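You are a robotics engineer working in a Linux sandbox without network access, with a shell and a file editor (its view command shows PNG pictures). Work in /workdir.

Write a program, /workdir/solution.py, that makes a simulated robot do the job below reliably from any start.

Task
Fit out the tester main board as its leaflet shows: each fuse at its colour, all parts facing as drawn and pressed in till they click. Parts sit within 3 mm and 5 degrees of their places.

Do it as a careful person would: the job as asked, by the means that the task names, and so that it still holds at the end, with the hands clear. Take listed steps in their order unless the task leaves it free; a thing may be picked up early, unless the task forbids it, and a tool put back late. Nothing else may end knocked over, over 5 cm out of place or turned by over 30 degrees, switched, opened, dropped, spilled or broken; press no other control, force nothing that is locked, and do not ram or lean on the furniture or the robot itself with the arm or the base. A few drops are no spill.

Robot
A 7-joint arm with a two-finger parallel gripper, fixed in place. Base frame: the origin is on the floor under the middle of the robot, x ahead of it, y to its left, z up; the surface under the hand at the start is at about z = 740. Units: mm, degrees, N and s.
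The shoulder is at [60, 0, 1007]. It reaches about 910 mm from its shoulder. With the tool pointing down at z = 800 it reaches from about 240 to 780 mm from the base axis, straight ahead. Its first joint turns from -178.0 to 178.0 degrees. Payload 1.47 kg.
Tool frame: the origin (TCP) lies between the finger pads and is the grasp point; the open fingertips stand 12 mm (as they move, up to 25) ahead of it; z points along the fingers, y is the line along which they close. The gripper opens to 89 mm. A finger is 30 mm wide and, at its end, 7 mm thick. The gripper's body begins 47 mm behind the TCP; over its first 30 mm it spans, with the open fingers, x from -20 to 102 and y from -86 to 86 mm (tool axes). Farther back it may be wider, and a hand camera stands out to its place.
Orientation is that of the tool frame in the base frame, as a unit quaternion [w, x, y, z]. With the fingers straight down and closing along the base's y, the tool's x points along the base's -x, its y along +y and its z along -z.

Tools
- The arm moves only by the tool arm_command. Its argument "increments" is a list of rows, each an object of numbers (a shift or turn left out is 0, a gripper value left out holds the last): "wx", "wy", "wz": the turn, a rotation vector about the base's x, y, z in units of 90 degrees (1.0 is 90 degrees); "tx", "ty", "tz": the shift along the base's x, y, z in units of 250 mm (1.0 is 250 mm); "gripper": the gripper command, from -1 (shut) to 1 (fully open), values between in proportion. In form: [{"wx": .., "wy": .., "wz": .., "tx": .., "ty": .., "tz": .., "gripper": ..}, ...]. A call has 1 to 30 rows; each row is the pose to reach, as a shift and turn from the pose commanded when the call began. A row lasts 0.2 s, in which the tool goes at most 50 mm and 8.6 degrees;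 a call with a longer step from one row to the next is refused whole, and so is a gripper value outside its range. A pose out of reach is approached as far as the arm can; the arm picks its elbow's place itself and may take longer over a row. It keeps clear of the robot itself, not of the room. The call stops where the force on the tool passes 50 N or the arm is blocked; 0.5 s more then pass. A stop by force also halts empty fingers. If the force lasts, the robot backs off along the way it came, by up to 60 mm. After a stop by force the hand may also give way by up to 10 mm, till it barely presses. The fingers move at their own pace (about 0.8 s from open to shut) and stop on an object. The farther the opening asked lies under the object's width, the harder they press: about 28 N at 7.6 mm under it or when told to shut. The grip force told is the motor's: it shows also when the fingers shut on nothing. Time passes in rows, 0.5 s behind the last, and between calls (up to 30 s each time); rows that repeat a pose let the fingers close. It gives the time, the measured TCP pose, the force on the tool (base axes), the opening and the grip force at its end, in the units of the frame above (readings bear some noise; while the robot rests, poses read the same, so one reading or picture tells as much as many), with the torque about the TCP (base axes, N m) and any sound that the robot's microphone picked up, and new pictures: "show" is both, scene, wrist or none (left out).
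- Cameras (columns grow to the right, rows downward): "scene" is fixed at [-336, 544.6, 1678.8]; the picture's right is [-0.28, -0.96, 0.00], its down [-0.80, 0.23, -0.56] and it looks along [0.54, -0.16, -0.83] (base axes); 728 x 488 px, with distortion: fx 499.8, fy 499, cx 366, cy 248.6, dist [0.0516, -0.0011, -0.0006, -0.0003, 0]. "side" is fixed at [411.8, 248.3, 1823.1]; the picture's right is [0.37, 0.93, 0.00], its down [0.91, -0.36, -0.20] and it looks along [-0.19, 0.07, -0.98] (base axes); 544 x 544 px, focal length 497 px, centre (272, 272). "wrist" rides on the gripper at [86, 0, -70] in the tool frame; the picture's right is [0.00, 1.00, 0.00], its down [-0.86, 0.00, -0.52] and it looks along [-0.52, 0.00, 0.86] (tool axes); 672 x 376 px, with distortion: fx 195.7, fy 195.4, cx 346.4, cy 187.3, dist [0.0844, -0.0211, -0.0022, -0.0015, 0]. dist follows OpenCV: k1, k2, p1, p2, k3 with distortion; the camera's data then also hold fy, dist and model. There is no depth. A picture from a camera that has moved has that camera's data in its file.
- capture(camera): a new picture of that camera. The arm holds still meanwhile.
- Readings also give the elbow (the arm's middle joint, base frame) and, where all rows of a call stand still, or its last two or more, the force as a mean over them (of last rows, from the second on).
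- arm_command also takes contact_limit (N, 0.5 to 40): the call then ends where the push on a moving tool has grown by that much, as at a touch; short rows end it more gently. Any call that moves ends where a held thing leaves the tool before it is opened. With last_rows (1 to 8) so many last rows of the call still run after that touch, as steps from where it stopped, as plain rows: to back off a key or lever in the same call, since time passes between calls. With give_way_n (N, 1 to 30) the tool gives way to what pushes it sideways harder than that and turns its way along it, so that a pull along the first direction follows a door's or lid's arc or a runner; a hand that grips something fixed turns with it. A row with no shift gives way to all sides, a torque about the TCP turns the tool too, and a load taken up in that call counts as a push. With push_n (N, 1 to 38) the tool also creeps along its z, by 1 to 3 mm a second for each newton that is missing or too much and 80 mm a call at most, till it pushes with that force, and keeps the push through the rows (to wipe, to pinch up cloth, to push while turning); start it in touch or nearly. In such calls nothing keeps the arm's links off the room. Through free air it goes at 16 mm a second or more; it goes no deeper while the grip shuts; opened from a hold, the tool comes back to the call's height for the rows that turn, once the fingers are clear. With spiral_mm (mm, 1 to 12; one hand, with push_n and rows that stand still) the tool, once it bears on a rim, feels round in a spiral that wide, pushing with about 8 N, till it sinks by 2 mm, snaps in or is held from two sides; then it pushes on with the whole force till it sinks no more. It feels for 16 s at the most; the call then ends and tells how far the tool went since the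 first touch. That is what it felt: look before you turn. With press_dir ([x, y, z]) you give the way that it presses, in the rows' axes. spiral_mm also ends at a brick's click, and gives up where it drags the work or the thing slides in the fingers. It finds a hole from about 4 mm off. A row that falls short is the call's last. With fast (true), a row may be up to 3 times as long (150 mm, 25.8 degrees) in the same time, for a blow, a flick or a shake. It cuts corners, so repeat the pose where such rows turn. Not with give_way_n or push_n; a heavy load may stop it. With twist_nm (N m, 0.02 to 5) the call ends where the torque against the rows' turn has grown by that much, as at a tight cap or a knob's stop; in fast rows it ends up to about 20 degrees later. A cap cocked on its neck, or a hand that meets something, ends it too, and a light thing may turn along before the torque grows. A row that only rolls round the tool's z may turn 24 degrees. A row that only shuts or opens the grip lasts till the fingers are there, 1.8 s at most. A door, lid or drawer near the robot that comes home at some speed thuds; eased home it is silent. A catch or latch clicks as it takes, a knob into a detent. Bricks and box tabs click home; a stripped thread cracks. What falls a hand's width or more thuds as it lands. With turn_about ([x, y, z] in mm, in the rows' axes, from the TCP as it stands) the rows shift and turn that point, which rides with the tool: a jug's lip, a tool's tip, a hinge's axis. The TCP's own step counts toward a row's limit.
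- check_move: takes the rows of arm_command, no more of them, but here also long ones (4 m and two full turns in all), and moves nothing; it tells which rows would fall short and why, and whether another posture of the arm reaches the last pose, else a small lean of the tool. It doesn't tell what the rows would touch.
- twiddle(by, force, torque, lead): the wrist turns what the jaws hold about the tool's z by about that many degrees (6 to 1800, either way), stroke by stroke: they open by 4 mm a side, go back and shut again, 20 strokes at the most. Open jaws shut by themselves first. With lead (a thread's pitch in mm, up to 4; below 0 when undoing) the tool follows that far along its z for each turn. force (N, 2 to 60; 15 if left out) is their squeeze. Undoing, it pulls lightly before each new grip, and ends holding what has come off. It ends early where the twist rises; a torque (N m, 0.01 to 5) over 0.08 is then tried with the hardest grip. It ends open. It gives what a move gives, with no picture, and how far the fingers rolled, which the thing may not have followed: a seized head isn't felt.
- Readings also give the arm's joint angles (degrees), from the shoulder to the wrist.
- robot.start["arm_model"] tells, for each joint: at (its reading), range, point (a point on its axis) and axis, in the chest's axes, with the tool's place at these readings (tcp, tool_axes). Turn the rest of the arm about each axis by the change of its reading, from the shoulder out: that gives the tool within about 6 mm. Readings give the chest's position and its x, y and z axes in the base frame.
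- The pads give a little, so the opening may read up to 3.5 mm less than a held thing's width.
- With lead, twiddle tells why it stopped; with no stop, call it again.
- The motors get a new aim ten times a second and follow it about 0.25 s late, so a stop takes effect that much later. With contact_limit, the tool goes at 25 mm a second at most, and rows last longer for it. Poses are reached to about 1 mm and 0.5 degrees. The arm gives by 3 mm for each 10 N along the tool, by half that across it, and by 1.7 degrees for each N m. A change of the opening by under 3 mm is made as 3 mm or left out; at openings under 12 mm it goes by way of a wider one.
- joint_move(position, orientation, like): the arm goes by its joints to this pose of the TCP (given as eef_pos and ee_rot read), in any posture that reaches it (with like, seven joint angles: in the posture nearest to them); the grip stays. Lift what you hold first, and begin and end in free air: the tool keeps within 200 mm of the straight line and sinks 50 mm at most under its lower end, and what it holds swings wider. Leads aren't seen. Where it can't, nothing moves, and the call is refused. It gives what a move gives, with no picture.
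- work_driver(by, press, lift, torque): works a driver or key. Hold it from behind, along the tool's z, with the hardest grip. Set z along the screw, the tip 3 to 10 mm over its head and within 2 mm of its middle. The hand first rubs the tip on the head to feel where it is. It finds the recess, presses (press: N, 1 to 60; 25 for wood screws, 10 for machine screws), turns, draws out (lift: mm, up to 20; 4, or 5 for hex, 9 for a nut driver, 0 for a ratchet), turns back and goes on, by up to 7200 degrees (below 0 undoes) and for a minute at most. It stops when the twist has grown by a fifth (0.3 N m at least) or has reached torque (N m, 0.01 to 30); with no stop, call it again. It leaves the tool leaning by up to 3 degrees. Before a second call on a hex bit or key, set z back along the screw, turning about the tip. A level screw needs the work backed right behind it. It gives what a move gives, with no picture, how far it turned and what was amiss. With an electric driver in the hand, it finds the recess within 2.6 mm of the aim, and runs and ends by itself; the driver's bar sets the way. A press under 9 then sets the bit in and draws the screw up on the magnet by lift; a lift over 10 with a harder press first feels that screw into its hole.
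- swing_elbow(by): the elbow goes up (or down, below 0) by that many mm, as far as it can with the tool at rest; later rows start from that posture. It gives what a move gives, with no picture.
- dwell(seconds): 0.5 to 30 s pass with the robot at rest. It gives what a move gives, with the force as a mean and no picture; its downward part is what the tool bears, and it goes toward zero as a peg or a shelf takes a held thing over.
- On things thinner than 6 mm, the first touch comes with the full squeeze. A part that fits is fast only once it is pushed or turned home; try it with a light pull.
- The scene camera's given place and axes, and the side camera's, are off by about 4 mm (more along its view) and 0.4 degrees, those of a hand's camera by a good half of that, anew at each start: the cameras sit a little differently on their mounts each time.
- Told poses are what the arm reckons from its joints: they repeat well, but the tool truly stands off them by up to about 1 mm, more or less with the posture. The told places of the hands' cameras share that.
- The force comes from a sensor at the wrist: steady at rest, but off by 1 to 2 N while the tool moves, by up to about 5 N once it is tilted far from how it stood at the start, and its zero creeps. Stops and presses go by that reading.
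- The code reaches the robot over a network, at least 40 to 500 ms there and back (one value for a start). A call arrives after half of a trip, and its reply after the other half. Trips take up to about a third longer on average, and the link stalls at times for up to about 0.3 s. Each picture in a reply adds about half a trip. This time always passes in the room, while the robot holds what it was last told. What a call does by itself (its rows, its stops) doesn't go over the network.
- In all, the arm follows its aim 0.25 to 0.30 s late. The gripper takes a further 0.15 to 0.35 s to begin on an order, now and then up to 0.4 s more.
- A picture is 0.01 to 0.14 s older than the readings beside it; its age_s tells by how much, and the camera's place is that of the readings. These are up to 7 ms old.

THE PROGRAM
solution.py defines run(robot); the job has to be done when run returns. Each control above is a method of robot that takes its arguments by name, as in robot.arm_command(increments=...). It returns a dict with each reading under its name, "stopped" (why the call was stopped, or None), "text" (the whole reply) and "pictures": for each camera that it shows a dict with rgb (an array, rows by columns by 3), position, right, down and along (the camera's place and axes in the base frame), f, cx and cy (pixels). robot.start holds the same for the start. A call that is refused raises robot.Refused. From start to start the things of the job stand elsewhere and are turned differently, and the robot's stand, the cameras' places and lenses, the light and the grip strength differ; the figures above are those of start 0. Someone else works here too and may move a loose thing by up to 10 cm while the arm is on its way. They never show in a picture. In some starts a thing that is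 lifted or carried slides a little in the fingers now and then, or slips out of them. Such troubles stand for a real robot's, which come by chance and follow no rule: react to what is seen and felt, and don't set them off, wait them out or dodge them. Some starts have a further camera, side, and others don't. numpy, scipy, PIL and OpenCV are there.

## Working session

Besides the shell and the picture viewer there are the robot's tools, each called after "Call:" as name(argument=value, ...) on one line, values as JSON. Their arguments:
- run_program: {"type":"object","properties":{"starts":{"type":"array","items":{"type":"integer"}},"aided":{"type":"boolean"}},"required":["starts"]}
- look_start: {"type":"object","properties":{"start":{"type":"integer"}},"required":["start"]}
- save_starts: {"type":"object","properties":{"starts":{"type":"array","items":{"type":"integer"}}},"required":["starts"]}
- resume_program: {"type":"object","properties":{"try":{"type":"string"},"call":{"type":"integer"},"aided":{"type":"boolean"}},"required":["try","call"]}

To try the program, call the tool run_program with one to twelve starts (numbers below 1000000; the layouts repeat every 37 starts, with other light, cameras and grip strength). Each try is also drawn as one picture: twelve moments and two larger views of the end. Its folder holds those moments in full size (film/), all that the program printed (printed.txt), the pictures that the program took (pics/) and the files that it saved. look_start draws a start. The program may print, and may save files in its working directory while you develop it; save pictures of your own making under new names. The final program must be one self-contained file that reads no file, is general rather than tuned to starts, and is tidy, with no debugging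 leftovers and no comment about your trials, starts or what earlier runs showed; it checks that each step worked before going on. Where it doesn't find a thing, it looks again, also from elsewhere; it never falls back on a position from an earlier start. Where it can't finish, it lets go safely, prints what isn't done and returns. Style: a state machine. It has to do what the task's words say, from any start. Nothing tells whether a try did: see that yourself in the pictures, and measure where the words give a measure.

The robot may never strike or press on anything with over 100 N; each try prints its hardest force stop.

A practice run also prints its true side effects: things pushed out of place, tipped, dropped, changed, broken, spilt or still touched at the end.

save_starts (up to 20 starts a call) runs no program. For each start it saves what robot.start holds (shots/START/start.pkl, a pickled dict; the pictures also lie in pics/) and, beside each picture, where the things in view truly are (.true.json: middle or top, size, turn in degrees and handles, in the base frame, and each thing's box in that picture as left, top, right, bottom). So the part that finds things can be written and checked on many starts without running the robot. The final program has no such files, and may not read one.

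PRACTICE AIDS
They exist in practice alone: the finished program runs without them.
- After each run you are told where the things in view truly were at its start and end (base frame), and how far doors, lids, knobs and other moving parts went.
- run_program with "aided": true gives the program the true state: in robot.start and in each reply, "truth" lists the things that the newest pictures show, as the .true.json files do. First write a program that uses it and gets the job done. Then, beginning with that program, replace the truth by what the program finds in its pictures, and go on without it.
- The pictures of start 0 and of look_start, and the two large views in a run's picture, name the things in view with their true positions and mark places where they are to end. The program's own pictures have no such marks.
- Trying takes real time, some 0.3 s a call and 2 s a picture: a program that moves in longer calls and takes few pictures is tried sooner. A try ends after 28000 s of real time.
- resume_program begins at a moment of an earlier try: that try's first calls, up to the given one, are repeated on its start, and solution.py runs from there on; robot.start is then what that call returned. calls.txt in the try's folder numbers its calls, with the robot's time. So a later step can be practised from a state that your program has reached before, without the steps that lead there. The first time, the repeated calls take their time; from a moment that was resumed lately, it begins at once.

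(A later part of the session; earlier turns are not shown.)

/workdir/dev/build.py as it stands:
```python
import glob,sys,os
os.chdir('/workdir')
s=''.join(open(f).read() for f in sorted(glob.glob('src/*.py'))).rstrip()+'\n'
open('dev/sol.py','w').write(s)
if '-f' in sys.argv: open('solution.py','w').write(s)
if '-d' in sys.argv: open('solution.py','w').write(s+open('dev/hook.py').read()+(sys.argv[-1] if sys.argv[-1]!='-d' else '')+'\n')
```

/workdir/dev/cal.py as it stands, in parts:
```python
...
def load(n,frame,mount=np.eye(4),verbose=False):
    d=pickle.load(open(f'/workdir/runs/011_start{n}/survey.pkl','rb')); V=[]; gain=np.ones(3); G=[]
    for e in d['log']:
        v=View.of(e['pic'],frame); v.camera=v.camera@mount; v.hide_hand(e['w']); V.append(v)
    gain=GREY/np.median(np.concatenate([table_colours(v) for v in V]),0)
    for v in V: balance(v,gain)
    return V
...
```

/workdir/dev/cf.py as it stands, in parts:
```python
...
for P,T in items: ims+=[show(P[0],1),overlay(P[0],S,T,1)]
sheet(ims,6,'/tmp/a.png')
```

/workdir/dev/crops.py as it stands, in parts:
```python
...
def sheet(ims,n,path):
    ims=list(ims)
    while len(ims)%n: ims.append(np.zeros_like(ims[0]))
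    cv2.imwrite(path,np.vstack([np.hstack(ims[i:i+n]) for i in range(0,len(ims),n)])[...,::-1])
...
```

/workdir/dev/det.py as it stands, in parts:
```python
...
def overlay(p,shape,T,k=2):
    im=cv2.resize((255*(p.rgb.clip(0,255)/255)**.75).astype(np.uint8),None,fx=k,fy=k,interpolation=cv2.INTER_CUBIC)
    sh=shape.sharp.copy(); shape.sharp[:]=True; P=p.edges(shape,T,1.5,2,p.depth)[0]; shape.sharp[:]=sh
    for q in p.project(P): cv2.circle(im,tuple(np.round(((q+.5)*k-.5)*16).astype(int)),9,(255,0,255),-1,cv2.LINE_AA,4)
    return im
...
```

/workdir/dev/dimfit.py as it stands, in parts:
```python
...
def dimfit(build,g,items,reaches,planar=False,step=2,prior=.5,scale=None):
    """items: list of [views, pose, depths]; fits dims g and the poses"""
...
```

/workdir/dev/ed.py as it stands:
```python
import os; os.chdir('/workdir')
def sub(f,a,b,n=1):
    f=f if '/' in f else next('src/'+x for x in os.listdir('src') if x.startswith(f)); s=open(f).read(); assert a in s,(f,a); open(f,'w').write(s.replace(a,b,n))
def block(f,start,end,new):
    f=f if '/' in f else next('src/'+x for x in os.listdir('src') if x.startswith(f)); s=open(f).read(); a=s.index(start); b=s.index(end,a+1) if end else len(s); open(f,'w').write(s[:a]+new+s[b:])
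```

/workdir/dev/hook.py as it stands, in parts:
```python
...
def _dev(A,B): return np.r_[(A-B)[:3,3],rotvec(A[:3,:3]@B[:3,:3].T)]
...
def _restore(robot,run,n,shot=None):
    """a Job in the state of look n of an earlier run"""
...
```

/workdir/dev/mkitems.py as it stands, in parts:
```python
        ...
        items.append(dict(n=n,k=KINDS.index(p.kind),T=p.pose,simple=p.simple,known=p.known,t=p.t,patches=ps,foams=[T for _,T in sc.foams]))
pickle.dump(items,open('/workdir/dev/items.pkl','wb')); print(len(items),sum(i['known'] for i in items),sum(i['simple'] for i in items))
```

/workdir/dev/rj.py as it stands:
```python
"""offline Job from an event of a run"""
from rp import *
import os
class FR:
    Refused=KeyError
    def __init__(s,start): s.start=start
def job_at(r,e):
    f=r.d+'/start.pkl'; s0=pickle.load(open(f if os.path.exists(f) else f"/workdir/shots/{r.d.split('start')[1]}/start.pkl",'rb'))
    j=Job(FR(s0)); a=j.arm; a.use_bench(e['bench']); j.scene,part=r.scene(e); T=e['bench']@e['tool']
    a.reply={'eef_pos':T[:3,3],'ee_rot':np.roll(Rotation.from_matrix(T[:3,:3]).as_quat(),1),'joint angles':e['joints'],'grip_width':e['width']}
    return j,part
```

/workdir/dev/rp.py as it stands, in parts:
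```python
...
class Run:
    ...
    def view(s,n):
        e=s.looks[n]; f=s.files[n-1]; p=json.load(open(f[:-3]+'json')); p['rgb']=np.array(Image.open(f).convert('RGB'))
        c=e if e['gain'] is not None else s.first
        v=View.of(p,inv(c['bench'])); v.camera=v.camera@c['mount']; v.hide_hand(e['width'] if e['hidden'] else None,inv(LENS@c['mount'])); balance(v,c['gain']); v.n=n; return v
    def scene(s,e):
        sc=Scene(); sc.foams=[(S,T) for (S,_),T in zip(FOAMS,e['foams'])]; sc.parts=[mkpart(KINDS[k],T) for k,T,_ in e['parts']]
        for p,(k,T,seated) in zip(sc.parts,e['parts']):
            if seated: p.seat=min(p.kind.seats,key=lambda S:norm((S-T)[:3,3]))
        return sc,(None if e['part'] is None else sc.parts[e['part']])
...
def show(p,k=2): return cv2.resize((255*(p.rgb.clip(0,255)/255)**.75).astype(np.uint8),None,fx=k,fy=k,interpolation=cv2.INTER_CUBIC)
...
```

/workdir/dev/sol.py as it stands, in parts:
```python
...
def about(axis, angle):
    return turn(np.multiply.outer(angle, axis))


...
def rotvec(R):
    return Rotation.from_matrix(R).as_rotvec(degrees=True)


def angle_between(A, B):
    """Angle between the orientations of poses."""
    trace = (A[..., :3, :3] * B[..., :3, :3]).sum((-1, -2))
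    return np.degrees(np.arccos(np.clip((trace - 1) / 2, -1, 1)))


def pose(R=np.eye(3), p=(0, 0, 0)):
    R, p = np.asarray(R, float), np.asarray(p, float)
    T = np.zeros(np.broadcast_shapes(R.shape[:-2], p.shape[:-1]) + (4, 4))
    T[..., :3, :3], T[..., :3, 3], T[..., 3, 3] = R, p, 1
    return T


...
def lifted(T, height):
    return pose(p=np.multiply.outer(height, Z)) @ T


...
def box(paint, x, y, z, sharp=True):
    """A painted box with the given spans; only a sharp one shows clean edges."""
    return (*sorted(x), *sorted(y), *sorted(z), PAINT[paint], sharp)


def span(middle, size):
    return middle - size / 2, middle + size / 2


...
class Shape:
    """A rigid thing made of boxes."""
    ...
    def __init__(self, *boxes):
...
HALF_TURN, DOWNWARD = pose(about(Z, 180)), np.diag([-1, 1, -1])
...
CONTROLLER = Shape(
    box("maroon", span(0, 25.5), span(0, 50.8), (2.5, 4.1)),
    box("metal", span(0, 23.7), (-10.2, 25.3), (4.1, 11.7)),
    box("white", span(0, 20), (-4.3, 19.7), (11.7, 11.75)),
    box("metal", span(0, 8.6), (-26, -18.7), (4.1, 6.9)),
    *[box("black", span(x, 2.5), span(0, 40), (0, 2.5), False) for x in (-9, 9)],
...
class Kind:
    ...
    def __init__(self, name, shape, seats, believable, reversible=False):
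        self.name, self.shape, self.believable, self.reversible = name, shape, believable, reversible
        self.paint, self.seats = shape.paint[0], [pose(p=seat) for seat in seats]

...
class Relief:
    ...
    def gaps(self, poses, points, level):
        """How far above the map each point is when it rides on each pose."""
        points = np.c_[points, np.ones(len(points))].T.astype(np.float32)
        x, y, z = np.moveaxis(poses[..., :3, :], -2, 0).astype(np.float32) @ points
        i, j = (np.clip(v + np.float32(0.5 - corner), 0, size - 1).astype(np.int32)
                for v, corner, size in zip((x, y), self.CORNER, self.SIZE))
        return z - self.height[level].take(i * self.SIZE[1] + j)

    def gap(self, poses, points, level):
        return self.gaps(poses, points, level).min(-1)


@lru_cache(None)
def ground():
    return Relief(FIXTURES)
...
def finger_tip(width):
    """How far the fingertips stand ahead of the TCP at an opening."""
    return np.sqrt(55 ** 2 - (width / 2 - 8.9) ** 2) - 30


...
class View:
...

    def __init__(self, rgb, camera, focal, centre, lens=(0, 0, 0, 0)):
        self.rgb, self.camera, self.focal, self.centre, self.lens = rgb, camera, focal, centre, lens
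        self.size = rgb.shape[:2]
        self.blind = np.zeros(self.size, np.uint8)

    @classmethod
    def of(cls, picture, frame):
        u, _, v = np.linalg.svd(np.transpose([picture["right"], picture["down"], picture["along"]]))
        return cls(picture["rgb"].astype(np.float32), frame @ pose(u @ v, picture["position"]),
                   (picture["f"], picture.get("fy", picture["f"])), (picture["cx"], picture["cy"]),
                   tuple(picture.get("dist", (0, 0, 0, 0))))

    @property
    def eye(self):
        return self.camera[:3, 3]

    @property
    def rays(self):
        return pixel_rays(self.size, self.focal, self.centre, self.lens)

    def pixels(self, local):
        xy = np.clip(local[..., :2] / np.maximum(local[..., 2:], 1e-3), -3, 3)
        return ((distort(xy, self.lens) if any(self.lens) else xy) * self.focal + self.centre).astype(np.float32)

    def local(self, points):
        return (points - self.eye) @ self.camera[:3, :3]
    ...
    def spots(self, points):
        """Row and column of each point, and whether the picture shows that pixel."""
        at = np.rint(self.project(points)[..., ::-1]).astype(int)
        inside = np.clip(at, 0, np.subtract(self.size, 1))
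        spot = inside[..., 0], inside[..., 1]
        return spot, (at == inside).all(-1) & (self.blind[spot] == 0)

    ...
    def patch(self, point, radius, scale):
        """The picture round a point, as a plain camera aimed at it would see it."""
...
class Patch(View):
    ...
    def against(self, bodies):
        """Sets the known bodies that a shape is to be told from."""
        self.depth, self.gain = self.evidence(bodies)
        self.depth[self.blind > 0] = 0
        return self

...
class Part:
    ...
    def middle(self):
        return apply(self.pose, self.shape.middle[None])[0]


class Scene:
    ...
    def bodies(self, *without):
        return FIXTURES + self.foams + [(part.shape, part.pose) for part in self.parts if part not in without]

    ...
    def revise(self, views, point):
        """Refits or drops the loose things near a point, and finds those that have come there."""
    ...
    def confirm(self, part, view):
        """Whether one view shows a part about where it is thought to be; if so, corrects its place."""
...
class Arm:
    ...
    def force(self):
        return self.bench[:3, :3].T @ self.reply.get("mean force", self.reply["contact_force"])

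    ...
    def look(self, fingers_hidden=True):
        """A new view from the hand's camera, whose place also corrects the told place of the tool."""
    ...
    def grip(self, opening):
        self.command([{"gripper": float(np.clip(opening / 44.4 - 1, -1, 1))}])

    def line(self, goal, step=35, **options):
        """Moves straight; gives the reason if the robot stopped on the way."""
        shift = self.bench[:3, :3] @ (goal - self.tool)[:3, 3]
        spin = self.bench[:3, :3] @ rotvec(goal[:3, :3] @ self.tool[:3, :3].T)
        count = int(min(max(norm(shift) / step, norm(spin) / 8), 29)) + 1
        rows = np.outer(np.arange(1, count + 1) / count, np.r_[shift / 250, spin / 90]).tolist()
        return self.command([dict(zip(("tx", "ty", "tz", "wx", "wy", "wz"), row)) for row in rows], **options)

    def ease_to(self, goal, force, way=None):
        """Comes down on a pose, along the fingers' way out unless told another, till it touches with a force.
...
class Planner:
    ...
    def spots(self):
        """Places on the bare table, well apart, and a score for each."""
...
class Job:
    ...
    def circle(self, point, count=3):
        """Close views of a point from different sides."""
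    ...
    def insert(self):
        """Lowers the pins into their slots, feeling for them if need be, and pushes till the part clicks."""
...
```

Call:
resume_program(try="022_start9", call=42)

```text
start 9: the program ran to its end; ended at 236 s after 23 calls; force stops 0; side effects: none; picture: runs/035_start9/film.png
truly, at the start (base frame, mm): load module middle [513.0, -61.0, 754.0], turned 178.0 degrees; load module middle [295.0, 18.0, 754.0], turned -121.0 degrees; load module middle [388.0, -49.0, 752.0], turned 161.0 degrees; load module middle [327.0, -219.0, 754.0], turned -125.0 degrees; blue relay middle [304.0, 275.0, 751.0], turned 148.0 degrees; blue relay middle [323.0, 134.0, 754.0], turned -61.0 degrees; blue relay middle [301.0, 174.0, 751.0], turned 62.0 degrees; blue relay middle [337.0, 478.0, 754.0], turned 11.0 degrees; green blade fuse middle [383.0, 343.0, 765.0], turned -90.0 degrees; red blade fuse middle [405.0, 492.0, 744.0], turned -38.0 degrees; yellow blade fuse middle [369.0, 298.0, 744.0], turned 85.0 degrees; orange blade fuse middle [469.0, 397.0, 765.0], turned -1.0 degrees; green terminal block middle [548.0, -184.0, 747.0], turned 96.0 degrees; green terminal block middle [444.0, -225.0, 747.0], turned 78.0 degrees; green terminal block middle [288.0, -88.0, 747.0], turned 90.0 degrees; green terminal block middle [272.0, -144.0, 747.0], turned 0.0 degrees
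truly, at the end (base frame, mm): load module middle [513.0, -61.0, 754.0], turned 178.0 degrees; load module middle [295.0, 18.0, 754.0], turned -121.0 degrees; load module middle [388.0, -49.0, 752.0], turned 161.0 degrees; load module middle [327.0, -219.0, 754.0], turned -125.0 degrees; blue relay middle [304.0, 275.0, 751.0], turned 148.0 degrees; blue relay middle [323.0, 134.0, 754.0], turned -61.0 degrees; blue relay middle [301.0, 174.0, 751.0], turned 62.0 degrees; blue relay middle [337.0, 478.0, 754.0], turned 11.0 degrees; green blade fuse middle [383.0, 342.0, 765.0], turned -90.0 degrees; red blade fuse middle [405.0, 492.0, 744.0], turned -38.0 degrees; yellow blade fuse middle [369.0, 298.0, 744.0], turned 85.0 degrees; orange blade fuse middle [469.0, 397.0, 766.0], turned -1.0 degrees; green terminal block middle [548.0, -184.0, 747.0], turned 96.0 degrees; green terminal block middle [444.0, -225.0, 747.0], turned 78.0 degrees; green terminal block middle [288.0, -88.0, 747.0], turned 90.0 degrees; green terminal block middle [272.0, -144.0, 747.0], turned 0.0 degrees
[-275.8   34.    10.6] [-20.5  57.6   6.2] [  0.  -0. -91.]
before [-0.2 -0.   0.4  0.2  0.1 -0.4] [0.2 0.  0.2] 43.2 95 
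[0.03, 0.0, -0.01] [0.04, -0.08, 0.27]
hang [ 0.4 -0.3  9.6 -0.2 -0.1  0.1] [ 0.2  0.2 -0.6] 29.2 129 
    [0.06, 0.03, 0.0] [0.1, -0.08, -0.59]
hang [ 0.4 -0.3  9.6 -0.2 -0.1  0.1] [ 0.1  0.5 -0.7] 29.2 160 
    [0.06, 0.08, 0.0] [0.23, -0.15, -0.73]
hang [ 0.4 -0.3  9.6 -0.2 -0.1  0.1] [ 0.3  0.3 -0.7] 29.2 190 
    [0.09, 0.05, 0.0] [0.18, -0.29, -0.75]
hang [ 0.4 -0.3  9.6 -0.1 -0.2  0.1] [ 0.3  0.1 -0.7] 29.2 221 
    [0.07, 0.02, 0.0] [0.17, -0.32, -0.79]
part [-276.7   34.1   12. ] [-0.01 -0.01  1.  ] 4.0 foam [-254.  -23.] [0.  0.  0.6]
```

```bash
cd /workdir; for d in runs/034* runs/035*; do echo $d; cut -c1-150 $d/printed.txt | head -20; done
```

```text
runs/034_start1
[-275.2  -45.7   10.8] [-20.3 -22.1   6.4] [  0.   1. -83.]
before [-0.2  0.1  0.3  0.   0.  -0.2] [-0.2  0.1  0.2] 42.9 90 
[-0.03, -0.02, 0.01] [-0.04, 0.19, 0.2]
hang [-0.  -0.2  9.6 -0.   0.1  0.3] [0.1 0.4 0.1] 0.0 124 
    [-0.04, 0.03, 0.01] [0.27, -0.01, 0.38]
hang [-0.  -0.2  9.6 -0.   0.1  0.3] [-0.1  0.4  0.1] 0.0 154 
    [-0.06, 0.02, 0.01] [0.23, 0.3, 0.09]
hang [-0.  -0.2  9.6 -0.   0.1  0.3] [-0.1  0.4  0.1] 0.0 185 
    [-0.07, 0.03, 0.01] [0.17, 0.36, 0.1]
hang [-0.  -0.2  9.6 -0.   0.1  0.3] [-0.1  0.4  0.1] 0.0 215 
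    [-0.06, 0.02, 0.01] [0.12, 0.35, 0.08]
part [-254.9  -40.4   14.3] [-0.01 -0.    1.  ] 4.2 foam [-234.  -18.] [ 0.   0.  -0.9]
runs/035_start9
[-275.8   34.    10.6] [-20.5  57.6   6.2] [  0.  -0. -91.]
before [-0.2 -0.   0.4  0.2  0.1 -0.4] [0.2 0.  0.2] 43.2 95 
[0.03, 0.0, -0.01] [0.04, -0.08, 0.27]
hang [ 0.4 -0.3  9.6 -0.2 -0.1  0.1] [ 0.2  0.2 -0.6] 29.2 129 
    [0.06, 0.03, 0.0] [0.1, -0.08, -0.59]
hang [ 0.4 -0.3  9.6 -0.2 -0.1  0.1] [ 0.1  0.5 -0.7] 29.2 160 
    [0.06, 0.08, 0.0] [0.23, -0.15, -0.73]
hang [ 0.4 -0.3  9.6 -0.2 -0.1  0.1] [ 0.3  0.3 -0.7] 29.2 190 
    [0.09, 0.05, 0.0] [0.18, -0.29, -0.75]
hang [ 0.4 -0.3  9.6 -0.1 -0.2  0.1] [ 0.3  0.1 -0.7] 29.2 221 
    [0.07, 0.02, 0.0] [0.17, -0.32, -0.79]
part [-276.7   34.1   12. ] [-0.01 -0.01  1.  ] 4.0 foam [-254.  -23.] [0.  0.  0.6]
```

```bash
cd /workdir; cat > /tmp/t8.py <<'E'
def _where(j,p):
    v=j.circle(p.middle,3); j.scene.revise(v,p.middle); p=min(j.scene.parts,key=lambda q:norm(q.middle-p.middle)+99*(q.kind is not p.kind))
    F=j.scene.foams[0][1]; print('part',p.middle.round(1),p.pose[2,:3].round(2),round(p.fit.quality,1),'foam',F[:2,3].round(),rotvec(F[:3,:3]).round(1),(inv(F)@p.pose)[:3,3].round(1)); return p
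def _st(t,a,ref):
    r=a.reply; R=a.bench[:3,:3].T; print(t,_dev(a.tool,ref).round(1)[:3],a.force.round(1),(R@r['contact_force']).round(1),(R@r['torque']).round(2),a.width,round(r['time']),(r['stopped'] or '')[:30])
def run(robot):
    import os
    s=os.getcwd().split("_")[-1]; name=('027_' if s=='start7' else '022_')+s; n=22 if s=='start7' else int([l for l in open(f"/workdir/runs/{name}/log.txt") if "confirm" in l][-1].split()[1])
    j=_restore(robot,name,n); a=j.arm; p=j.part; j.scene.confirm(p,a.look()); P=p.pose
    opts=[P@pose(about(Z,y)@DOWNWARD,(0,0,5+finger_tip(9))) for y in (0,180)]
    tool=min(opts,key=lambda T:angle_between(T,a.tool)); a.line(lifted(a.tool,10)); a.line(lifted(tool,35)); a.grip(20); a.ease_to(tool,4)
    a.reply=robot.dwell(seconds=1); _st('before',a,tool)
    a.grip(0)
    for k in range(2): a.reply=robot.dwell(seconds=2); _st('grip',a,tool)
    a.line(lifted(tool,8),4)
    for k,t in enumerate((1,2,3,5,10,20,20)):
        a.reply=robot.dwell(seconds=t); _st('hang',a,tool)
        if k in (0,3,6): a.look(False)
        if a.width<4: break
    a.line(tool,3,contact_limit=3); a.grip(20); a.line(lifted(a.tool,30)); _where(j,p)
E
python3 dev/build.py -d "$(cat /tmp/t8.py)"
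```

```text
(no output)
```

Call:
resume_program(try="022_start1", call=43)

```text
start 1: the program crashed; ended at 103 s after 14 calls; force stops 0; side effects: tb fuse3 is still touched; picture: runs/036_start1/film.png
truly, at the start (base frame, mm): load module middle [697.0, 373.0, 754.0], turned 45.0 degrees; load module middle [547.0, 410.0, 754.0], turned -148.0 degrees; load module middle [672.0, 245.0, 754.0], turned 60.0 degrees; load module middle [359.0, 380.0, 754.0], turned -124.0 degrees; blue relay middle [327.0, 783.0, 751.0], turned 78.0 degrees; blue relay middle [105.0, 677.0, 751.0], turned 135.0 degrees; blue relay middle [250.0, 495.0, 751.0], turned -10.0 degrees; blue relay middle [317.0, 633.0, 760.0], turned 172.0 degrees; green blade fuse middle [194.0, 531.0, 744.0], turned -30.0 degrees; red blade fuse middle [71.0, 651.0, 744.0], turned -45.0 degrees; yellow blade fuse middle [231.0, 646.0, 765.0], turned -45.0 degrees; orange blade fuse middle [172.0, 661.0, 765.0], turned -128.0 degrees; green terminal block middle [551.0, 169.0, 747.0], turned 85.0 degrees; green terminal block middle [465.0, 519.0, 768.0], turned 38.0 degrees; green terminal block middle [389.0, 316.0, 747.0], turned 162.0 degrees; green terminal block middle [496.0, 389.0, 759.0], turned 142.0 degrees
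truly, at the end (base frame, mm): load module middle [697.0, 373.0, 754.0], turned 45.0 degrees; load module middle [547.0, 410.0, 754.0], turned -148.0 degrees; load module middle [672.0, 245.0, 754.0], turned 60.0 degrees; load module middle [359.0, 380.0, 754.0], turned -124.0 degrees; blue relay middle [327.0, 783.0, 751.0], turned 78.0 degrees; blue relay middle [105.0, 677.0, 751.0], turned 135.0 degrees; blue relay middle [250.0, 495.0, 751.0], turned -10.0 degrees; blue relay middle [317.0, 633.0, 760.0], turned 172.0 degrees; green blade fuse middle [194.0, 531.0, 744.0], turned -30.0 degrees; red blade fuse middle [71.0, 651.0, 744.0], turned -45.0 degrees; yellow blade fuse middle [231.0, 643.0, 775.0], turned -45.0 degrees; orange blade fuse middle [172.0, 659.0, 783.0], turned -128.0 degrees; green terminal block middle [551.0, 169.0, 747.0], turned 85.0 degrees; green terminal block middle [465.0, 519.0, 768.0], turned 38.0 degrees; green terminal block middle [389.0, 316.0, 747.0], turned 162.0 degrees; green terminal block middle [496.0, 389.0, 759.0], turned 142.0 degrees
before [ 0.2 -0.1  0.2] [-0.2  0.2  0. ] [-0.3  0.3  0. ] [-0.03 -0.04  0.01] 20.0 94 
grip [-0.6 -0.1  0.5] [-0.3 -0.   1.2] [ 0.1 -0.6  1.7] [ 0.39 -0.06 -0.09] 8.5 98 
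grip [-0.6  0.   0.4] [-0.4 -0.3  1. ] [-0.5  0.2  0.3] [ 0.06 -0.18 -0.03] 8.5 100 
hang [ 0.3 -0.2  7.9] [-0.4 -0.5 -0. ] [-0.7  0.4 -1.2] [-0.09  0.04  0.06] 8.1 103 
Traceback (most recent call last):
  File "solution.py", line 2193, in run
    if k in (0,3,6): a.look(False)
                     ~~~~~~^^^^^^^
  File "solution.py", line 2095, in g
    if after: after(r,pre,_tm.process_time()-t,*a,**k)
              ~~~~~^^^^^^^^^^^^^^^^^^^^^^^^^^^^^^^^^^^
TypeError: _looked() takes 4 positional arguments but 5 were given
```

Call:
resume_program(try="027_start7", call=57)

```text
start 7: the program crashed; ended at 124 s after 14 calls; force stops 0; side effects: tb fuse1 is still touched; picture: runs/037_start7/film.png
truly, at the start (base frame, mm): load module middle [556.0, 337.0, 752.0], turned 135.0 degrees; load module middle [482.0, 98.0, 754.0], turned 88.0 degrees; load module middle [721.0, 250.0, 754.0], turned -129.0 degrees; load module middle [486.0, 213.0, 756.0], turned -169.0 degrees; blue relay middle [306.0, 633.0, 751.0], turned -138.0 degrees; blue relay middle [393.0, 212.0, 751.0], turned -144.0 degrees; blue relay middle [52.0, 516.0, 751.0], turned -41.0 degrees; blue relay middle [179.0, 640.0, 751.0], turned 126.0 degrees; green blade fuse middle [195.0, 367.0, 744.0], turned 146.0 degrees; red blade fuse middle [169.0, 549.0, 765.0], turned 51.0 degrees; yellow blade fuse middle [290.0, 475.0, 750.0], turned 32.0 degrees; orange blade fuse middle [158.0, 612.0, 744.0], turned 7.0 degrees; green terminal block middle [563.0, 272.0, 747.0], turned -54.0 degrees; green terminal block middle [657.0, 283.0, 747.0], turned 55.0 degrees; green terminal block middle [370.0, 251.0, 755.0], turned 46.0 degrees; green terminal block middle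 [649.0, 68.0, 747.0], turned -161.0 degrees
truly, at the end (base frame, mm): load module middle [556.0, 337.0, 752.0], turned 135.0 degrees; load module middle [482.0, 98.0, 754.0], turned 88.0 degrees; load module middle [721.0, 250.0, 754.0], turned -129.0 degrees; load module middle [486.0, 213.0, 756.0], turned -169.0 degrees; blue relay middle [306.0, 633.0, 751.0], turned -138.0 degrees; blue relay middle [393.0, 212.0, 751.0], turned -144.0 degrees; blue relay middle [52.0, 516.0, 751.0], turned -41.0 degrees; blue relay middle [179.0, 640.0, 751.0], turned 126.0 degrees; green blade fuse middle [203.0, 379.0, 744.0], turned 105.0 degrees; red blade fuse middle [169.0, 549.0, 764.0], turned 51.0 degrees; yellow blade fuse middle [290.0, 475.0, 750.0], turned 32.0 degrees; orange blade fuse middle [158.0, 612.0, 744.0], turned 7.0 degrees; green terminal block middle [563.0, 272.0, 747.0], turned -54.0 degrees; green terminal block middle [657.0, 283.0, 747.0], turned 55.0 degrees; green terminal block middle [370.0, 251.0, 755.0], turned 46.0 degrees; green terminal block middle [649.0, 68.0, 747.0], turned -161.0 degrees
before [ 0.7 -0.3 -0. ] [ 0.3 -0.  -0.1] [ 0.4 -0.1 -0.1] [ 0.    0.06 -0.01] 19.5 114 
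grip [ 0.7 -0.6  0.2] [0.2 0.  1.4] [ 0.1 -1.   3.7] [ 0.14 -0.2  -0.07] 8.9 118 
grip [ 0.7 -0.8 -0.1] [ 0.2 -0.1  1.7] [-0.1 -0.8  3.7] [0.01 0.08 0.03] 8.9 121 
hang [-0.4  0.5  8.8] [ 0.2 -0.1 -0.2] [-0.1  0.1  0.2] [ 0.09 -0.06  0.05] 8.9 124 
Traceback (most recent call last):
  File "solution.py", line 2193, in run
    if k in (0,3,6): a.look(False)
                     ~~~~~~^^^^^^^
  File "solution.py", line 2095, in g
    if after: after(r,pre,_tm.process_time()-t,*a,**k)
              ~~~~~^^^^^^^^^^^^^^^^^^^^^^^^^^^^^^^^^^^
TypeError: _looked() takes 4 positional arguments but 5 were given
```

```bash
cd /workdir/dev; export OMP_NUM_THREADS=1 OPENBLAS_NUM_THREADS=1; grep -n "\.rgb" ../src/*.py | cut -c1-170; cat > /tmp/e1.py <<'E'
import sys; sys.path.insert(0,'/workdir/dev')
from ed import *
sub('24','''    def gap(self, poses, points, level):
        return self.gaps(poses, points, level).min(-1)
''','''    def gap(self, poses, points, level):
        """The least of the gaps for each pose."""
        batches = np.array_split(poses, len(poses) // 400) if len(poses) > 800 else [poses]
        least = [self.gaps(batch, points, level).min(-1) for batch in batches]
        return np.concatenate(least) if len(least) > 1 else least[0]
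''')
E
python3 /tmp/e1.py; python3 build.py; python3 mem.py 2>&1 | tail -8
```

```text
../src/30_view.py:53:        self.rgb, self.camera, self.focal, self.centre, self.lens = rgb, camera, focal, centre, lens
../src/30_view.py:106:        rgb = cv2.remap(self.rgb, at, None, cv2.INTER_CUBIC, borderMode=cv2.BORDER_REPLICATE)
../src/30_view.py:129:        colour = colour_numbers(self.rgb)
../src/30_view.py:162:        profile = sum(cv2.remap(self.rgb, (line + side * tangent[:, None]).astype(np.float32), None,
../src/30_view.py:194:        size, zoom = len(self.rgb), np.float32(self.focal[0]) / z
../src/30_view.py:208:        middle = slice(len(self.rgb) // 2 - 3, len(self.rgb) // 2 + 4)
../src/32_bench.py:12:    return cv2.remap(view.rgb, at, None, cv2.INTER_LINEAR) * shown[..., None]
../src/32_bench.py:44:    return view.rgb[spot][shown]
../src/32_bench.py:51:    view.rgb *= gain * (np.clip(GREY / np.median(greys), 0.8, 1.25) if len(greys) > 60 else 1)
grasps 322 peak 345
plan 1.1 321 peak 417
plan 0.7 336 peak 417
plan 0.7 321 peak 419
plan 0.7 321 peak 419
plan 0.8 336 peak 419
drag 361 peak 419
fetch 351 peak 442
```

```bash
cd /workdir/dev; export OMP_NUM_THREADS=1 OPENBLAS_NUM_THREADS=1; cat > /tmp/e1.py <<'E'
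import sys; sys.path.insert(0,'/workdir/dev')
from ed import *
sub('30','''    def __init__(self, rgb, camera, focal, centre, lens=(0, 0, 0, 0)):
        self.rgb, self.camera, self.focal, self.centre, self.lens = rgb, camera, focal, centre, lens
        self.size = rgb.shape[:2]
''','''    def __init__(self, raw, camera, focal, centre, lens=(0, 0, 0, 0)):
        self.raw, self.camera, self.focal, self.centre, self.lens = raw, camera, focal, centre, lens
        self.size, self.tint = raw.shape[:2], np.ones(3, np.float32)
''')
sub('30','picture["rgb"].astype(np.float32)','picture["rgb"]')
sub('30','''    @property
    def eye(self):''','''    @property
    def rgb(self):
        return self.raw * self.tint

    @property
    def eye(self):''')
sub('30','''        profile = sum(cv2.remap(self.rgb, (line''','''        rgb = self.rgb
        profile = sum(cv2.remap(rgb, (line''')
sub('30','size, zoom = len(self.rgb), ','size, zoom = self.size[0], ')
sub('30','middle = slice(len(self.rgb) // 2 - 3, len(self.rgb) // 2 + 4)','middle = slice(self.centre[0] - 3, self.centre[0] + 4)')
sub('32','view.rgb *= gain *','view.tint *= gain *')
E
python3 /tmp/e1.py; python3 build.py; python3 mem.py 2>&1 | tail -22; grep -n "rgb" *.py | grep -v "^sol.py" | cut -c1-120 | head -20
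```

```text
rj 81 peak 81
run 84 peak 84
views 110 peak 110
ct 150 peak 153
foams 171 peak 197
calib 172 peak 197
discover 266 peak 300
55536 9
grasps 266 peak 300
68958 11
grasps 266 peak 300
78734 13
grasps 266 peak 300
54274 9
grasps 274 peak 300
plan 0.9 275 peak 372
plan 0.6 290 peak 372
plan 0.7 275 peak 373
plan 0.6 275 peak 373
plan 0.6 290 peak 373
drag 314 peak 373
fetch 305 peak 396
core0.py:10:        s.rgb=pic['rgb'].astype(np.float32); s.pic=pic
core0.py:41:    m=np.zeros(v.rgb.shape[:2],np.uint8)
core0.py:50:    h,w=v.rgb.shape[:2]; ok&=(uv>6).all(1)&(uv<[w-7,h-7]).all(1)&((W-v.p)@v.R[:,2]>20)
core0.py:58:        pr=pr+cv2.remap(v.rgb,g[...,0],g[...,1],cv2.INTER_CUBIC)/3
core0.py:67:    im=cv2.resize((255*(v.rgb/255)**.7).astype(np.uint8),None,fx=k,fy=k,interpolation=cv2.INTER_CUBIC)
crops.py:13:    v['rgb']=cv2.remap(c['rgb'],uv[...,0],uv[...,1],cv2.INTER_CUBIC)
crops.py:22:    ims=[crop(load_cam(x),Ps[i//6],30,400)['rgb'] for i,x in enumerate(f)]
det.py:10:    im=cv2.resize((255*(p.rgb.clip(0,255)/255)**.75).astype(np.uint8),None,fx=k,fy=k,interpolation=cv2.INTER_C
foam.py:8:        A=np.array([from_above(View(v.rgb,inv(f.pose)@v.camera,v.focal,v.centre,v.lens),np.arange(-80,80,.5),n
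geo.py:5:    c['rgb']=cv2.imread(path)[:,:,::-1].copy()
grip.py:13:    im=cv2.remap(c['rgb'],uv[...,0],uv[...,1],cv2.INTER_CUBIC)
grip.py:14:    ims.append(c['rgb'])
grip.py:17:sheet([e['pic']['rgb'] for e in log if e['cam']=='wrist' and round(e['w']) in (89,44,31,0)],2,'/tmp/b.png')
grip2.py:11:    im=cv2.remap(c['rgb'],uv[...,0],uv[...,1],cv2.INTER_CUBIC)
items.py:5:    h=len(q.rgb)//2; xy=(np.dstack(np.indices((2*h,2*h))[::-1])-h)/q.focal[0]
items.py:6:    return Patch(q.rgb.astype(np.float32),q.camera,q.focal[0],q.blind,np.dstack([xy,np.ones(xy.shape[:2])]).a
leaf.py:7:    return cv2.remap(c['rgb'],uv[...,0],uv[...,1],cv2.INTER_CUBIC)
leaf.py:12:        im=c['rgb'][::-1,::-1][110:376,190:460]
learn.py:14:        t=tones(q.rgb.clip(0,300))
loc0.py:9:    uv=project(pic,P); return cv2.remap(pic['rgb'],uv[...,0],uv[...,1],cv2.INTER_LINEAR)
```

```bash
cd /workdir/dev; export OMP_NUM_THREADS=1 OPENBLAS_NUM_THREADS=1; cat dimfit.py | head -50; for s in 37 39 41 42 43 47; do echo == $s; grep -A9 "PLAN controller" ../runs/028_start$s/log.txt | cut -c1-160 | head -16; done
```

```text
from cal import *
def dimfit(build,g,items,reaches,planar=False,step=2,prior=.5,scale=None):
    """items: list of [views, pose, depths]; fits dims g and the poses"""
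    keys=list(g); g0=np.array([g[k] for k in keys],float); x=g0.copy()
    for it,reach in enumerate(reaches):
        S=build(dict(zip(keys,x))); D=[build(dict(zip(keys,x+e*.01))) for e in np.eye(len(x))]
        dl=np.array([(d.low-S.low)*100 for d in D]); dh=np.array([(d.high-S.high)*100 for d in D])
        R=[];M=[];W=[]
        for i,(views,T) in enumerate(items):
            for v in views:
                p,s,m,w=v.edges(S,T,step,reach,getattr(v,'depth',None))
                if not len(p): continue
                q=apply(inv(T),p); f=(q[:,None]-S.low)/(S.high-S.low)
                on=((abs(f)<1e-4)|(abs(f-1)<1e-4)).sum(2)*((f>-1e-4)&(f<1+1e-4)).all(2)*S.sharp; o=on.argmax(1); f=f[np.arange(len(o)),o]
                row=np.zeros((len(p),len(x)+6*len(items)))
                row[:,:len(x)]=((dl[:,o]*(1-f)+dh[:,o]*f)*(s@T[:3,:3])).sum(2).T
                row[:,len(x)+6*i:len(x)+6*i+6]=twist_rows(p,s,T[:3,3]); R.append(row);M.append(m);W.append(w)
        R,M,W=map(np.concatenate,(R,M,W))
        pr=np.r_[np.full(len(x),prior if it else 1e5),([.01,.01,1e7,1e7,1e7,.01] if planar else [.01]*6)*len(items)]
        d=robust_solve(R,M,W,reach/4,pr,np.r_[g0-x,[0]*6*len(items)]); x=x+d[:len(x)]
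        for i,item in enumerate(items): item[1]=nudged(item[1],d[len(x)+6*i:][:6])
    print({k:round(float(a),2) for k,a in zip(keys,x)},'inl',round(W@(abs(M)<.7)/W.sum(),2),len(M))
    return dict(zip(keys,x))
== 37
[1656s] PLAN controller [-346,149,-5] up[-0.0,-0.0,1.0] x h10 +14 -15>-15 s1.4 IN 113 cpu1 q 2.18 l 458
  confirm 89 True [-2.2,1.7,0.5] q [1.6,2.4] a 1002
[1668s] PLAN controller [-348,150,-5] up[-0.0,-0.0,1.0] x h10 +14 -15>-15 s1.3 IN 113 cpu1 q 2.18 l 458
  confirm 90 True [-0.4,-0.1,-0.1] q [2.2,2.2] a 1007
  inhand 91 [-0.1,-0.4,-0.1,0,0,0] c 0.79 e 0.53 a 729 w 26.00 [1.8,1.1,1.6,1.8]
  push False 8 from [-0.5,0.2,8.3] to [0.1,0.7,5.6,-0.2,0.2,-0.3] 9s Fmax [0.6,-4.3,13.2] 
  SPIRAL False  from [0.1,0.7,5.6] to [-0.1,-1,4.4,1.2,-0.3,-0.4] 9s Fmax   it sank and bears again, or is h
  push False 30 from [-0.1,-1,4.4] to [0.1,0.2,1.5,1.4,-0.2,-0.3] 20s Fmax [0.5,-4.6,32] 
  PRESS True 32 from [0.2,0.3,7.4] to [-0.2,-1.6,0.5,0,0,0] 12s Fmax [0.3,-5.1,15.7] 
  seat True controller [-0.5,0.2,0.3,0.2,0.3,-0.3] q 3.37 rev 0.54 up 0.84 0.47
  seat True terminal block [0,0.1,0.1,0,-0.4,-0.1] q 2.99 rev 0.88 up 0.76 2.82
  seat True terminal block [-0,0.3,0,0.8,-0.3,0.1] q 2.84 rev 0.88 up 0.83 2.20
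== 39
[1720s] PLAN controller [-244,170,-5] up[0.0,-0.0,1.0] SKEW y h7 +4 -23>-23 s-10.8 park[-355,-125]up[0,0,1] cpu2 q 3.00 l 1452
  confirm 103 True [0.4,0,-0.5] q [2.8,2.8] a 1324
  !! stopped in row 5: the held thing left the tool; the commanded pose is now the measured one [] [-257,157,39] w 0.00 F [0.5,0.7,0.9] [78,61,-1,56,-24,60,-93]
  !! stopped in row 3: the held thing left the tool; the commanded pose is now the measured one [] [-251,159,51] w 0.00 F [0.6,0.7,0.2] [77,59,-1,57,-24,60,-94]
  LIFT 8.60 [5,0,-5,-0,0,5,-0,-5]
  EXAMINE [-355,-125,-4.6] [104, 105, 106] cpu3 dropped [('controller', [-354.0, -125.0, -5.0], np.float64(-1.1))]
SURVEY 19 parts 16 cpu11 missing ['controller'] mount [0.1,-0.9,-3.3,-0.1,-0.1,-0.1]
[1843s] PLAN None cpu0
SURVEY 19 parts 17 cpu4 missing [] mount [0.1,-0.9,-3.3,-0.1,-0.1,-0.1]
[1918s] PLAN controller [-256,183,-1] up[1.0,-0.0,-0.1] SKEW y h8 +14 -29>-29 s-10.5 park[-353,-126]up[1,0,0] cpu2
  confirm 145 True [-0.4,0.1,0.9] q [2.5,2.5] a 1189
  EXAMINE [-355,-125,-1.1] [146, 147, 148] cpu2 dropped []
    [2.7,-0.3,1,-3.5,-2.4,-1.4] controller [-352,-125,-0.3] [1,-0,-0.2] q 2.26 l 471
[1968s] PLAN controller [-352,-125,0] up[1.0,-0.0,-0.2] y h5 +14 -33>68 s-5.7 park[160,-125]up[0,0,1] cpu0
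  confirm 149 False [0,0,-0] q [1.1,1.4] a 1317
  EXAMINE [-352,-125,-0.3] [150, 151, 152] cpu3 dropped []
== 41
[1748s] PLAN controller [-184,-32,-5] up[0.0,0.0,-1.0] y h6 +14 0>-0 s-5.2 park[-155,-125]up[0,0,-1] cpu1 q 3.14 l 80
  EXAMINE [-184,-32,-4.6] [121, 122, 123] cpu2 dropped []
    [0.6,0.3,0.3,-2,5,0.7] controller [-183,-32,-4.3] [0.1,-0,-1] q 3.52 l 157
[1760s] PLAN controller [-183,-32,-4] up[0.1,-0.0,-1.0] y h7 +14 -3>-8 s-5.4 park[-155,-125]up[0,0,-1] cpu1 q 3.52 l 157
  confirm 124 True [0.9,0.1,-1.6] q [2.9,2.9] a 1038
  WIDTH 53.80 51.40
  ease left 5.87 [0.4,-1.2,5.7] F [0.1,-0.6,-0.1] stopped in row 5: the force on the tool chang
  EXAMINE [-155,-125,-4.5] [125, 126, 127] cpu1 dropped []
    [0.5,1,-0.1,0.3,-0,-0.1] controller [-154,-124,-4.6] [-0,0,-1] q 3.52 l 426
[1804s] PLAN controller [-154,-124,-5] up[-0.0,0.0,-1.0] y h5 +14 -37>46 s-4.4 park[162,-124]up[-1,0,0] cpu1
  confirm 128 True [0.7,-0.5,0.7] q [2.2,2.4] a 1232
  WIDTH 54.10 50.80
  EXAMINE [160,-125,-4.5] [129, 130, 131] cpu1 dropped []
    [-1.3,2.8,-0.1,0.3,-0,-0.5] controller [159,-122,-4.6] [-0,0,-1] q 3.49 l 707
[1842s] PLAN controller [159,-122,-5] up[-0.0,0.0,-1.0] y h5 +14 -37>46 s-3.1 park[162,-124]up[-1,0,0] cpu0
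  confirm 132 True [-0.7,0.6,-1] q [2.4,2.4] a 1233
== 42
[1977s] PLAN controller [-297,-160,-5] up[0.0,0.0,1.0] y h8 +14 0>0 s0.7 IN 113 cpu1 q 2.90 l 1566
  confirm 110 True [0.1,0.1,-0.1] q [3,3] a 1296
  slide [0,-2]
  inhand 111 [0.1,-0.2,0.1,0,0,0] c 0.34 e 0.34 a 1349 w 51.60 [1.2,0.2,1.5,1.5]
  push False 30 from [0.1,-0.3,4.2] to [0.6,-0.2,0.5,0.3,0.1,-0.2] 25s Fmax [-0.3,-4.5,33] 
  PRESS False 32 from [0.1,0,8] to [-0.2,-0.3,5.9,0,0,0] 23s Fmax [-0.1,-4.4,33] 
  EXAMINE [113,8.3,11] [112, 113, 114] cpu2 dropped []
    [-0.2,-2.2,4.8,-11,0.4,-0.3] controller [113,6.6,15.8] [-0,-0.2,1] q 3.99 l 2765
[2085s] PLAN controller [113,7,16] up[-0.0,-0.2,1.0] x h13 +14 -11>0 s3.3 IN 113 cpu1
  confirm 115 True [-0.2,0.3,-0.2] q [3.7,3.7] a 1127
  inhand 116 [0,0.3,0,0,0,0] c 2.19 e 0.62 a 959 w 24.00 [3.3,2.1,3.4]
  push False 8 from [-0.3,0.7,8.8] to [-0.3,0.9,6,-0.1,0.1,-0.3] 9s Fmax [0.1,-2.1,10.2] 
  SPIRAL False  from [-0.3,0.9,6] to [-0.3,-0.4,3.2,0.1,0.4,-0.5] 18s Fmax  
  push True 30 from [-0.3,-0.4,3.2] to [-0.3,-0.1,0.5,0.1,0.3,-0.2] 7s Fmax [-0.6,-0.8,12.8] 
  seat True controller [-0.2,-0.1,-0.1,0.4,0.4,0.1] q 3.46 rev 0.55 up 0.80 1.53
  seat True terminal block [0.1,0.2,-0.3,0.1,-0.2,-0.1] q 3.14 rev 0.86 up 0.72 3.80
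== 43
[2036s] PLAN controller [-376,42,-5] up[-0.0,-0.0,1.0] y h6 +14 22>23 s0.2 IN 113 cpu1 q 3.03 l 1926
  confirm 176 True [0.7,0.1,0.5] q [3.1,2.9] a 1283
  inhand 177 [0,0.6,0,0,0,0] c 1.91 e 0.55 a 991 w 36.00 [3,1.8,3,2.7]
  push True 30 from [-0.5,0.3,5.3] to [-1.6,-0.2,-0.8,0.4,-0.2,0.3] 11s Fmax [0.3,-3.7,17.1] 
  seat True controller [-0.3,0.2,0.6,0.5,-2.7,0.3] q 3.54 rev 0.56 up 0.87 0.97
  seat True terminal block [-0.1,0,0.2,-0.2,-0.2,-0.4] q 3.25 rev 0.87 up 0.71 3.68
  seat True terminal block [-0,0.3,0.2,0.6,0,-0.2] q 3.17 rev 0.86 up 0.82 1.70
  seat True terminal block [0.1,0.1,0.3,0.1,-0.3,-0.1] q 3.09 rev 0.85 up 0.78 2.44
  seat True terminal block [-0.1,0.4,0.3,1.3,-0.1,0.5] q 3.10 rev 0.88 up 0.95 0.36
  seat True green fuse [-0.4,0,-0.2,0.1,-0.3,-0.1] q 2.93 rev 1.00 up 1.00 -0.00
== 47
[1981s] PLAN controller [-92,-134,-5] up[-0.0,-0.0,1.0] x h13 +14 0>0 s3.2 IN 113 cpu1 q 3.42 l 2340
  confirm 110 True [-0.2,0.2,0.4] q [2.8,2.8] a 1137
  inhand 111 [0.1,0.5,0.1,0,0,0] c 2.13 e 0.55 a 989 w 23.90 [3.2,2.1,2.9,3.2]
  push False 8 from [0.4,-0.5,8.7] to [-0.2,0.3,5.6,-0.2,0.3,0] 8s Fmax [-0.5,-2.8,8] 
  SPIRAL False  from [-0.2,0.3,5.6] to [-0.1,-2.4,3.4,2.2,0.3,-0.2] 10s Fmax   it sank and bears again, or is h
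  push True 30 from [-0.1,-2.4,3.4] to [0,-2,1,2.2,0.3,-0.2] 11s Fmax [0.5,-3.7,15.1] 
  seat True controller [-0.2,-0.3,1,2.3,-0.5,0.1] q 3.50 rev 0.57 up 0.94 1.18
  seat True terminal block [-0.1,0,-0.1,-0.2,0.2,-0.1] q 3.11 rev 0.86 up 0.61 5.89
  seat True terminal block [-0.3,0.1,-0.1,0.1,0.6,0.3] q 3.04 rev 0.85 up 0.59 5.72
  seat True terminal block [-0.4,0.1,-0.1,-0.1,0.5,0.2] q 2.99 rev 0.86 up 0.71 3.99
```

```bash
cd /workdir/dev; export OMP_NUM_THREADS=1 OPENBLAS_NUM_THREADS=1; cat > /tmp/q2.py <<'E'
import sys; sys.path.insert(0,'/workdir/dev')
from rj import *
ims=[]
for run,ns in (('028_start51',(308,309,310)),('028_start42',(112,113,114)),('028_start41',(125,126,127))):
    r=Run(run); e=next(e for e in r.E if e['tag']=='revise' and e['n']==ns[-1]); sc,_=r.scene(e); p=next(p for p in sc.parts if p.shape is CONTROLLER)
    for n in ns:
        q=r.view(n).patch(p.middle,36,3).against(sc.bodies(p)); ims+=[show(q,1),overlay(q,p.shape,p.pose,1)]
sheet(ims,6,'/tmp/a.png')
E
python3 /tmp/q2.py
```

```text
(no output)
```

View /tmp/a.png

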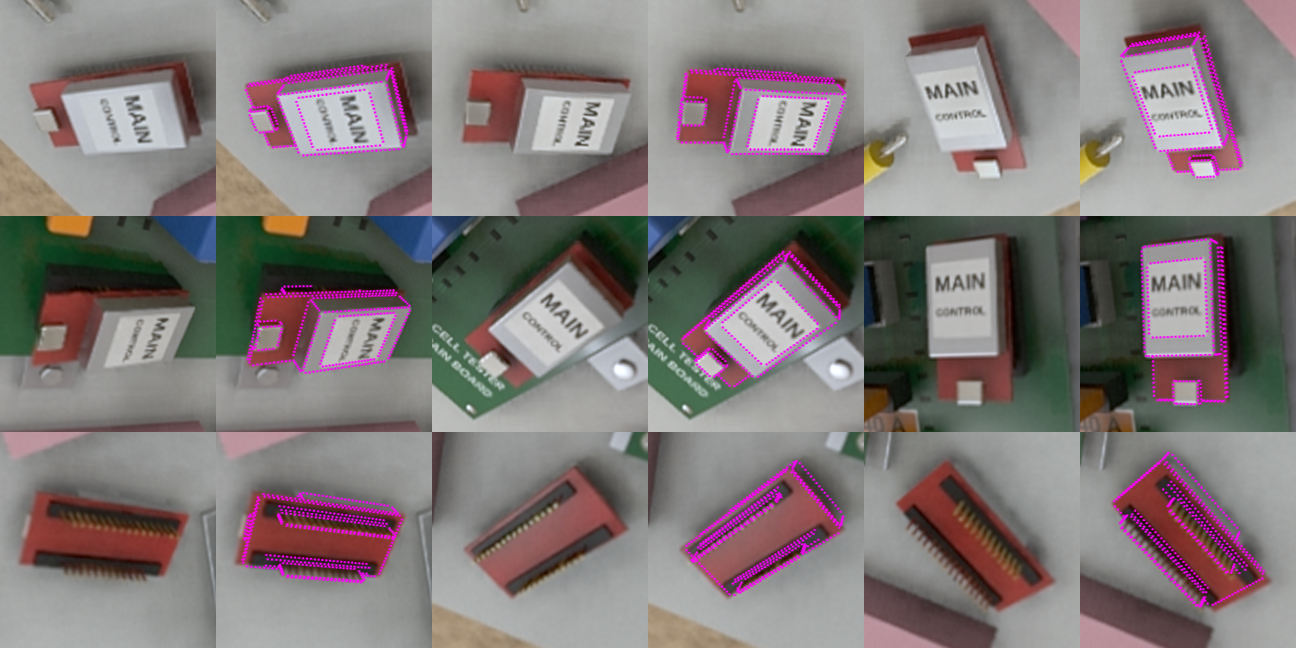

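```bash
cd /workdir/dev; export OMP_NUM_THREADS=1 OPENBLAS_NUM_THREADS=1; cat > ctl.py <<'E'
from rj import *
from dimfit import dimfit
items=[]
for s in (37,39,41,42,43,47,51):
    r=Run(f'028_start{s}'); last=None; c=0
    for e in r.E:
        if e['tag']=='revise':
            sc,_=r.scene(e); p=next((p for p in sc.parts if p.shape is CONTROLLER),None)
            if p is None or norm((p.middle-e['point'])[:2])>30 or c>3: continue
            if last is not None and norm(last-p.middle)<5: continue
            last=p.middle; c+=1
            items.append([[r.view(n).patch(p.middle,40,2.5).against(sc.bodies(p)) for n in range(e['n']-2,e['n']+1)],p.pose]); print(s,e['n'],p.middle.round(),p.pose[2,:3].round(1))
    if s in (37,43,47,42,51):
        e=r.E[-1]; sc,_=r.scene(e); p=next(p for p in sc.parts if p.shape is CONTROLLER); N=max(r.looks) if s!=51 else 317
        if s==51: sc,_=r.scene(r.looks[317]); p=next(p for p in sc.parts if p.shape is CONTROLLER)
        items.append([[r.view(n).patch(p.middle,40,2).against(sc.bodies(p)) for n in range(N-4,N+1) if r.view(n).spots(p.middle)[1]],p.pose]); print(s,'seated',len(items)-1,p.middle.round())
for it in items:
    for v in it[0]: v.gain=None
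pickle.dump(items,open('/tmp/ctl.pkl','wb'))
E
python3 ctl.py; cat > ctl2.py <<'E'
from rj import *
from dimfit import dimfit
items=pickle.load(open('/tmp/ctl.pkl','rb'))
def build(g): return Shape(
    box("maroon", span(0, g['w']), (-26, g['b']), (2.5, 4.1)),
    box("metal", span(0, g['sw']), (g['s0'], g['s1']), (4.1, g['st'])),
    box("white", span(0, g['lw']), (g['l0'], g['l1']), (g['st'], g['st']+.05)),
    box("metal", span(0, g['uw']), (g['u0'], g['u1']), (4.1, g['ut'])),
    box("black", span(-g['hx'], g['hw']), (g['a0'],g['a1']), (0, 2.5)),
    box("black", span(g['hx'], g['hw']), (g['b0'],g['b1']), (0, 2.5)),
    *[box("gold", span(x, 0.6), span(0, length), (-7, 0), False) for x, length in ((-9, 29), (9, 39))])
g=dict(w=25.5,b=27.6,sw=23.7,s0=-10.2,s1=25.3,st=11.7,lw=20,l0=-4.3,l1=19.7,uw=8.6,u0=-26.5,u1=-18.7,ut=6.9,hx=9,hw=2.5,a0=-19,a1=21,b0=-19,b1=21)
g=dimfit(build,g,items,(6,5,4,4,3,3,3))
S=build(g); ims=[]
for i,(views,T) in enumerate(items):
    print(i,T[:3,3].round(1),rotvec(T[:3,:3]).round(1))
    for q in views[:3:2]:
        if abs(T[2,2]-1)>.3 or i%3==0: ims+=[cv2.resize(x,(260,260)) for x in (show(q,2),overlay(q,S,T,2))]
sheet(ims[:36],6,'/tmp/a.png')
E
python3 ctl2.py
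```

```text
37 seated 0 [113.   8.  11.]
39 148 [-352. -125.   -0.] [ 1.  -0.  -0.2]
39 156 [-155. -126.   -1.] [ 1.   0.  -0.1]
41 123 [-183.  -32.   -4.] [ 0.1 -0.  -1. ]
41 127 [-154. -124.   -5.] [-0.  0. -1.]
41 131 [ 159. -122.   -5.] [-0.  0. -1.]
41 143 [  92. -130.   -5.] [ 0.  0. -1.]
42 114 [113.   7.  16.] [-0.  -0.2  1. ]
42 seated 8 [113.   8.  11.]
43 seated 9 [113.   8.  11.]
47 seated 10 [113.   8.  11.]
51 310 [-356. -127.   -5.] [0. 0. 1.]
51 seated 12 [113.   8.  11.]
{'w': 25.86, 'b': 27.7, 'sw': 23.61, 's0': -10.94, 's1': 24.83, 'st': 11.45, 'lw': 23.31, 'l0': -5.03, 'l1': 19.11, 'uw': 8.38, 'u0': -26.7, 'u1': -19.53, 'ut': 6.81, 'hx': 9.03, 'hw': 4.82, 'a0': -22.11, 'a1': 23.74, 'b0': -18.56, 'b1': 23.71} inl 0.6 10068
0 [112.4   9.4   9. ] [-0.2  0.7 -0.3]
1 [-352.5 -127.5   -0.6] [-28.5 -93.6 -24.9]
2 [-152.2 -124.8   -0.6] [ -0.8 -97.4  -0.6]
3 [-183.1  -34.3   -2.6] [   0.7 -178.    -0.5]
4 [-155.6 -125.2   -2. ] [ 50.2 172.7   0.2]
5 [ 157.9 -123.7   -2. ] [ 50.2 172.7   0.6]
6 [  91.3 -128.    -2.4] [-174.6  -42.7    0.3]
7 [112.7   7.1  13.3] [-11.    0.4  -0.2]
8 [112.8   9.2   8.5] [0.3 0.5 0.1]
9 [112.6   9.4   9.3] [ 0.2 -2.5  0.3]
10 [112.7   9.    9.6] [2.2 0.3 0.4]
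11 [-355.3 -125.9   -6.6] [  0.8   0.2 -27.7]
12 [112.9   8.7   9.4] [-0.5  1.6 -1.8]
```

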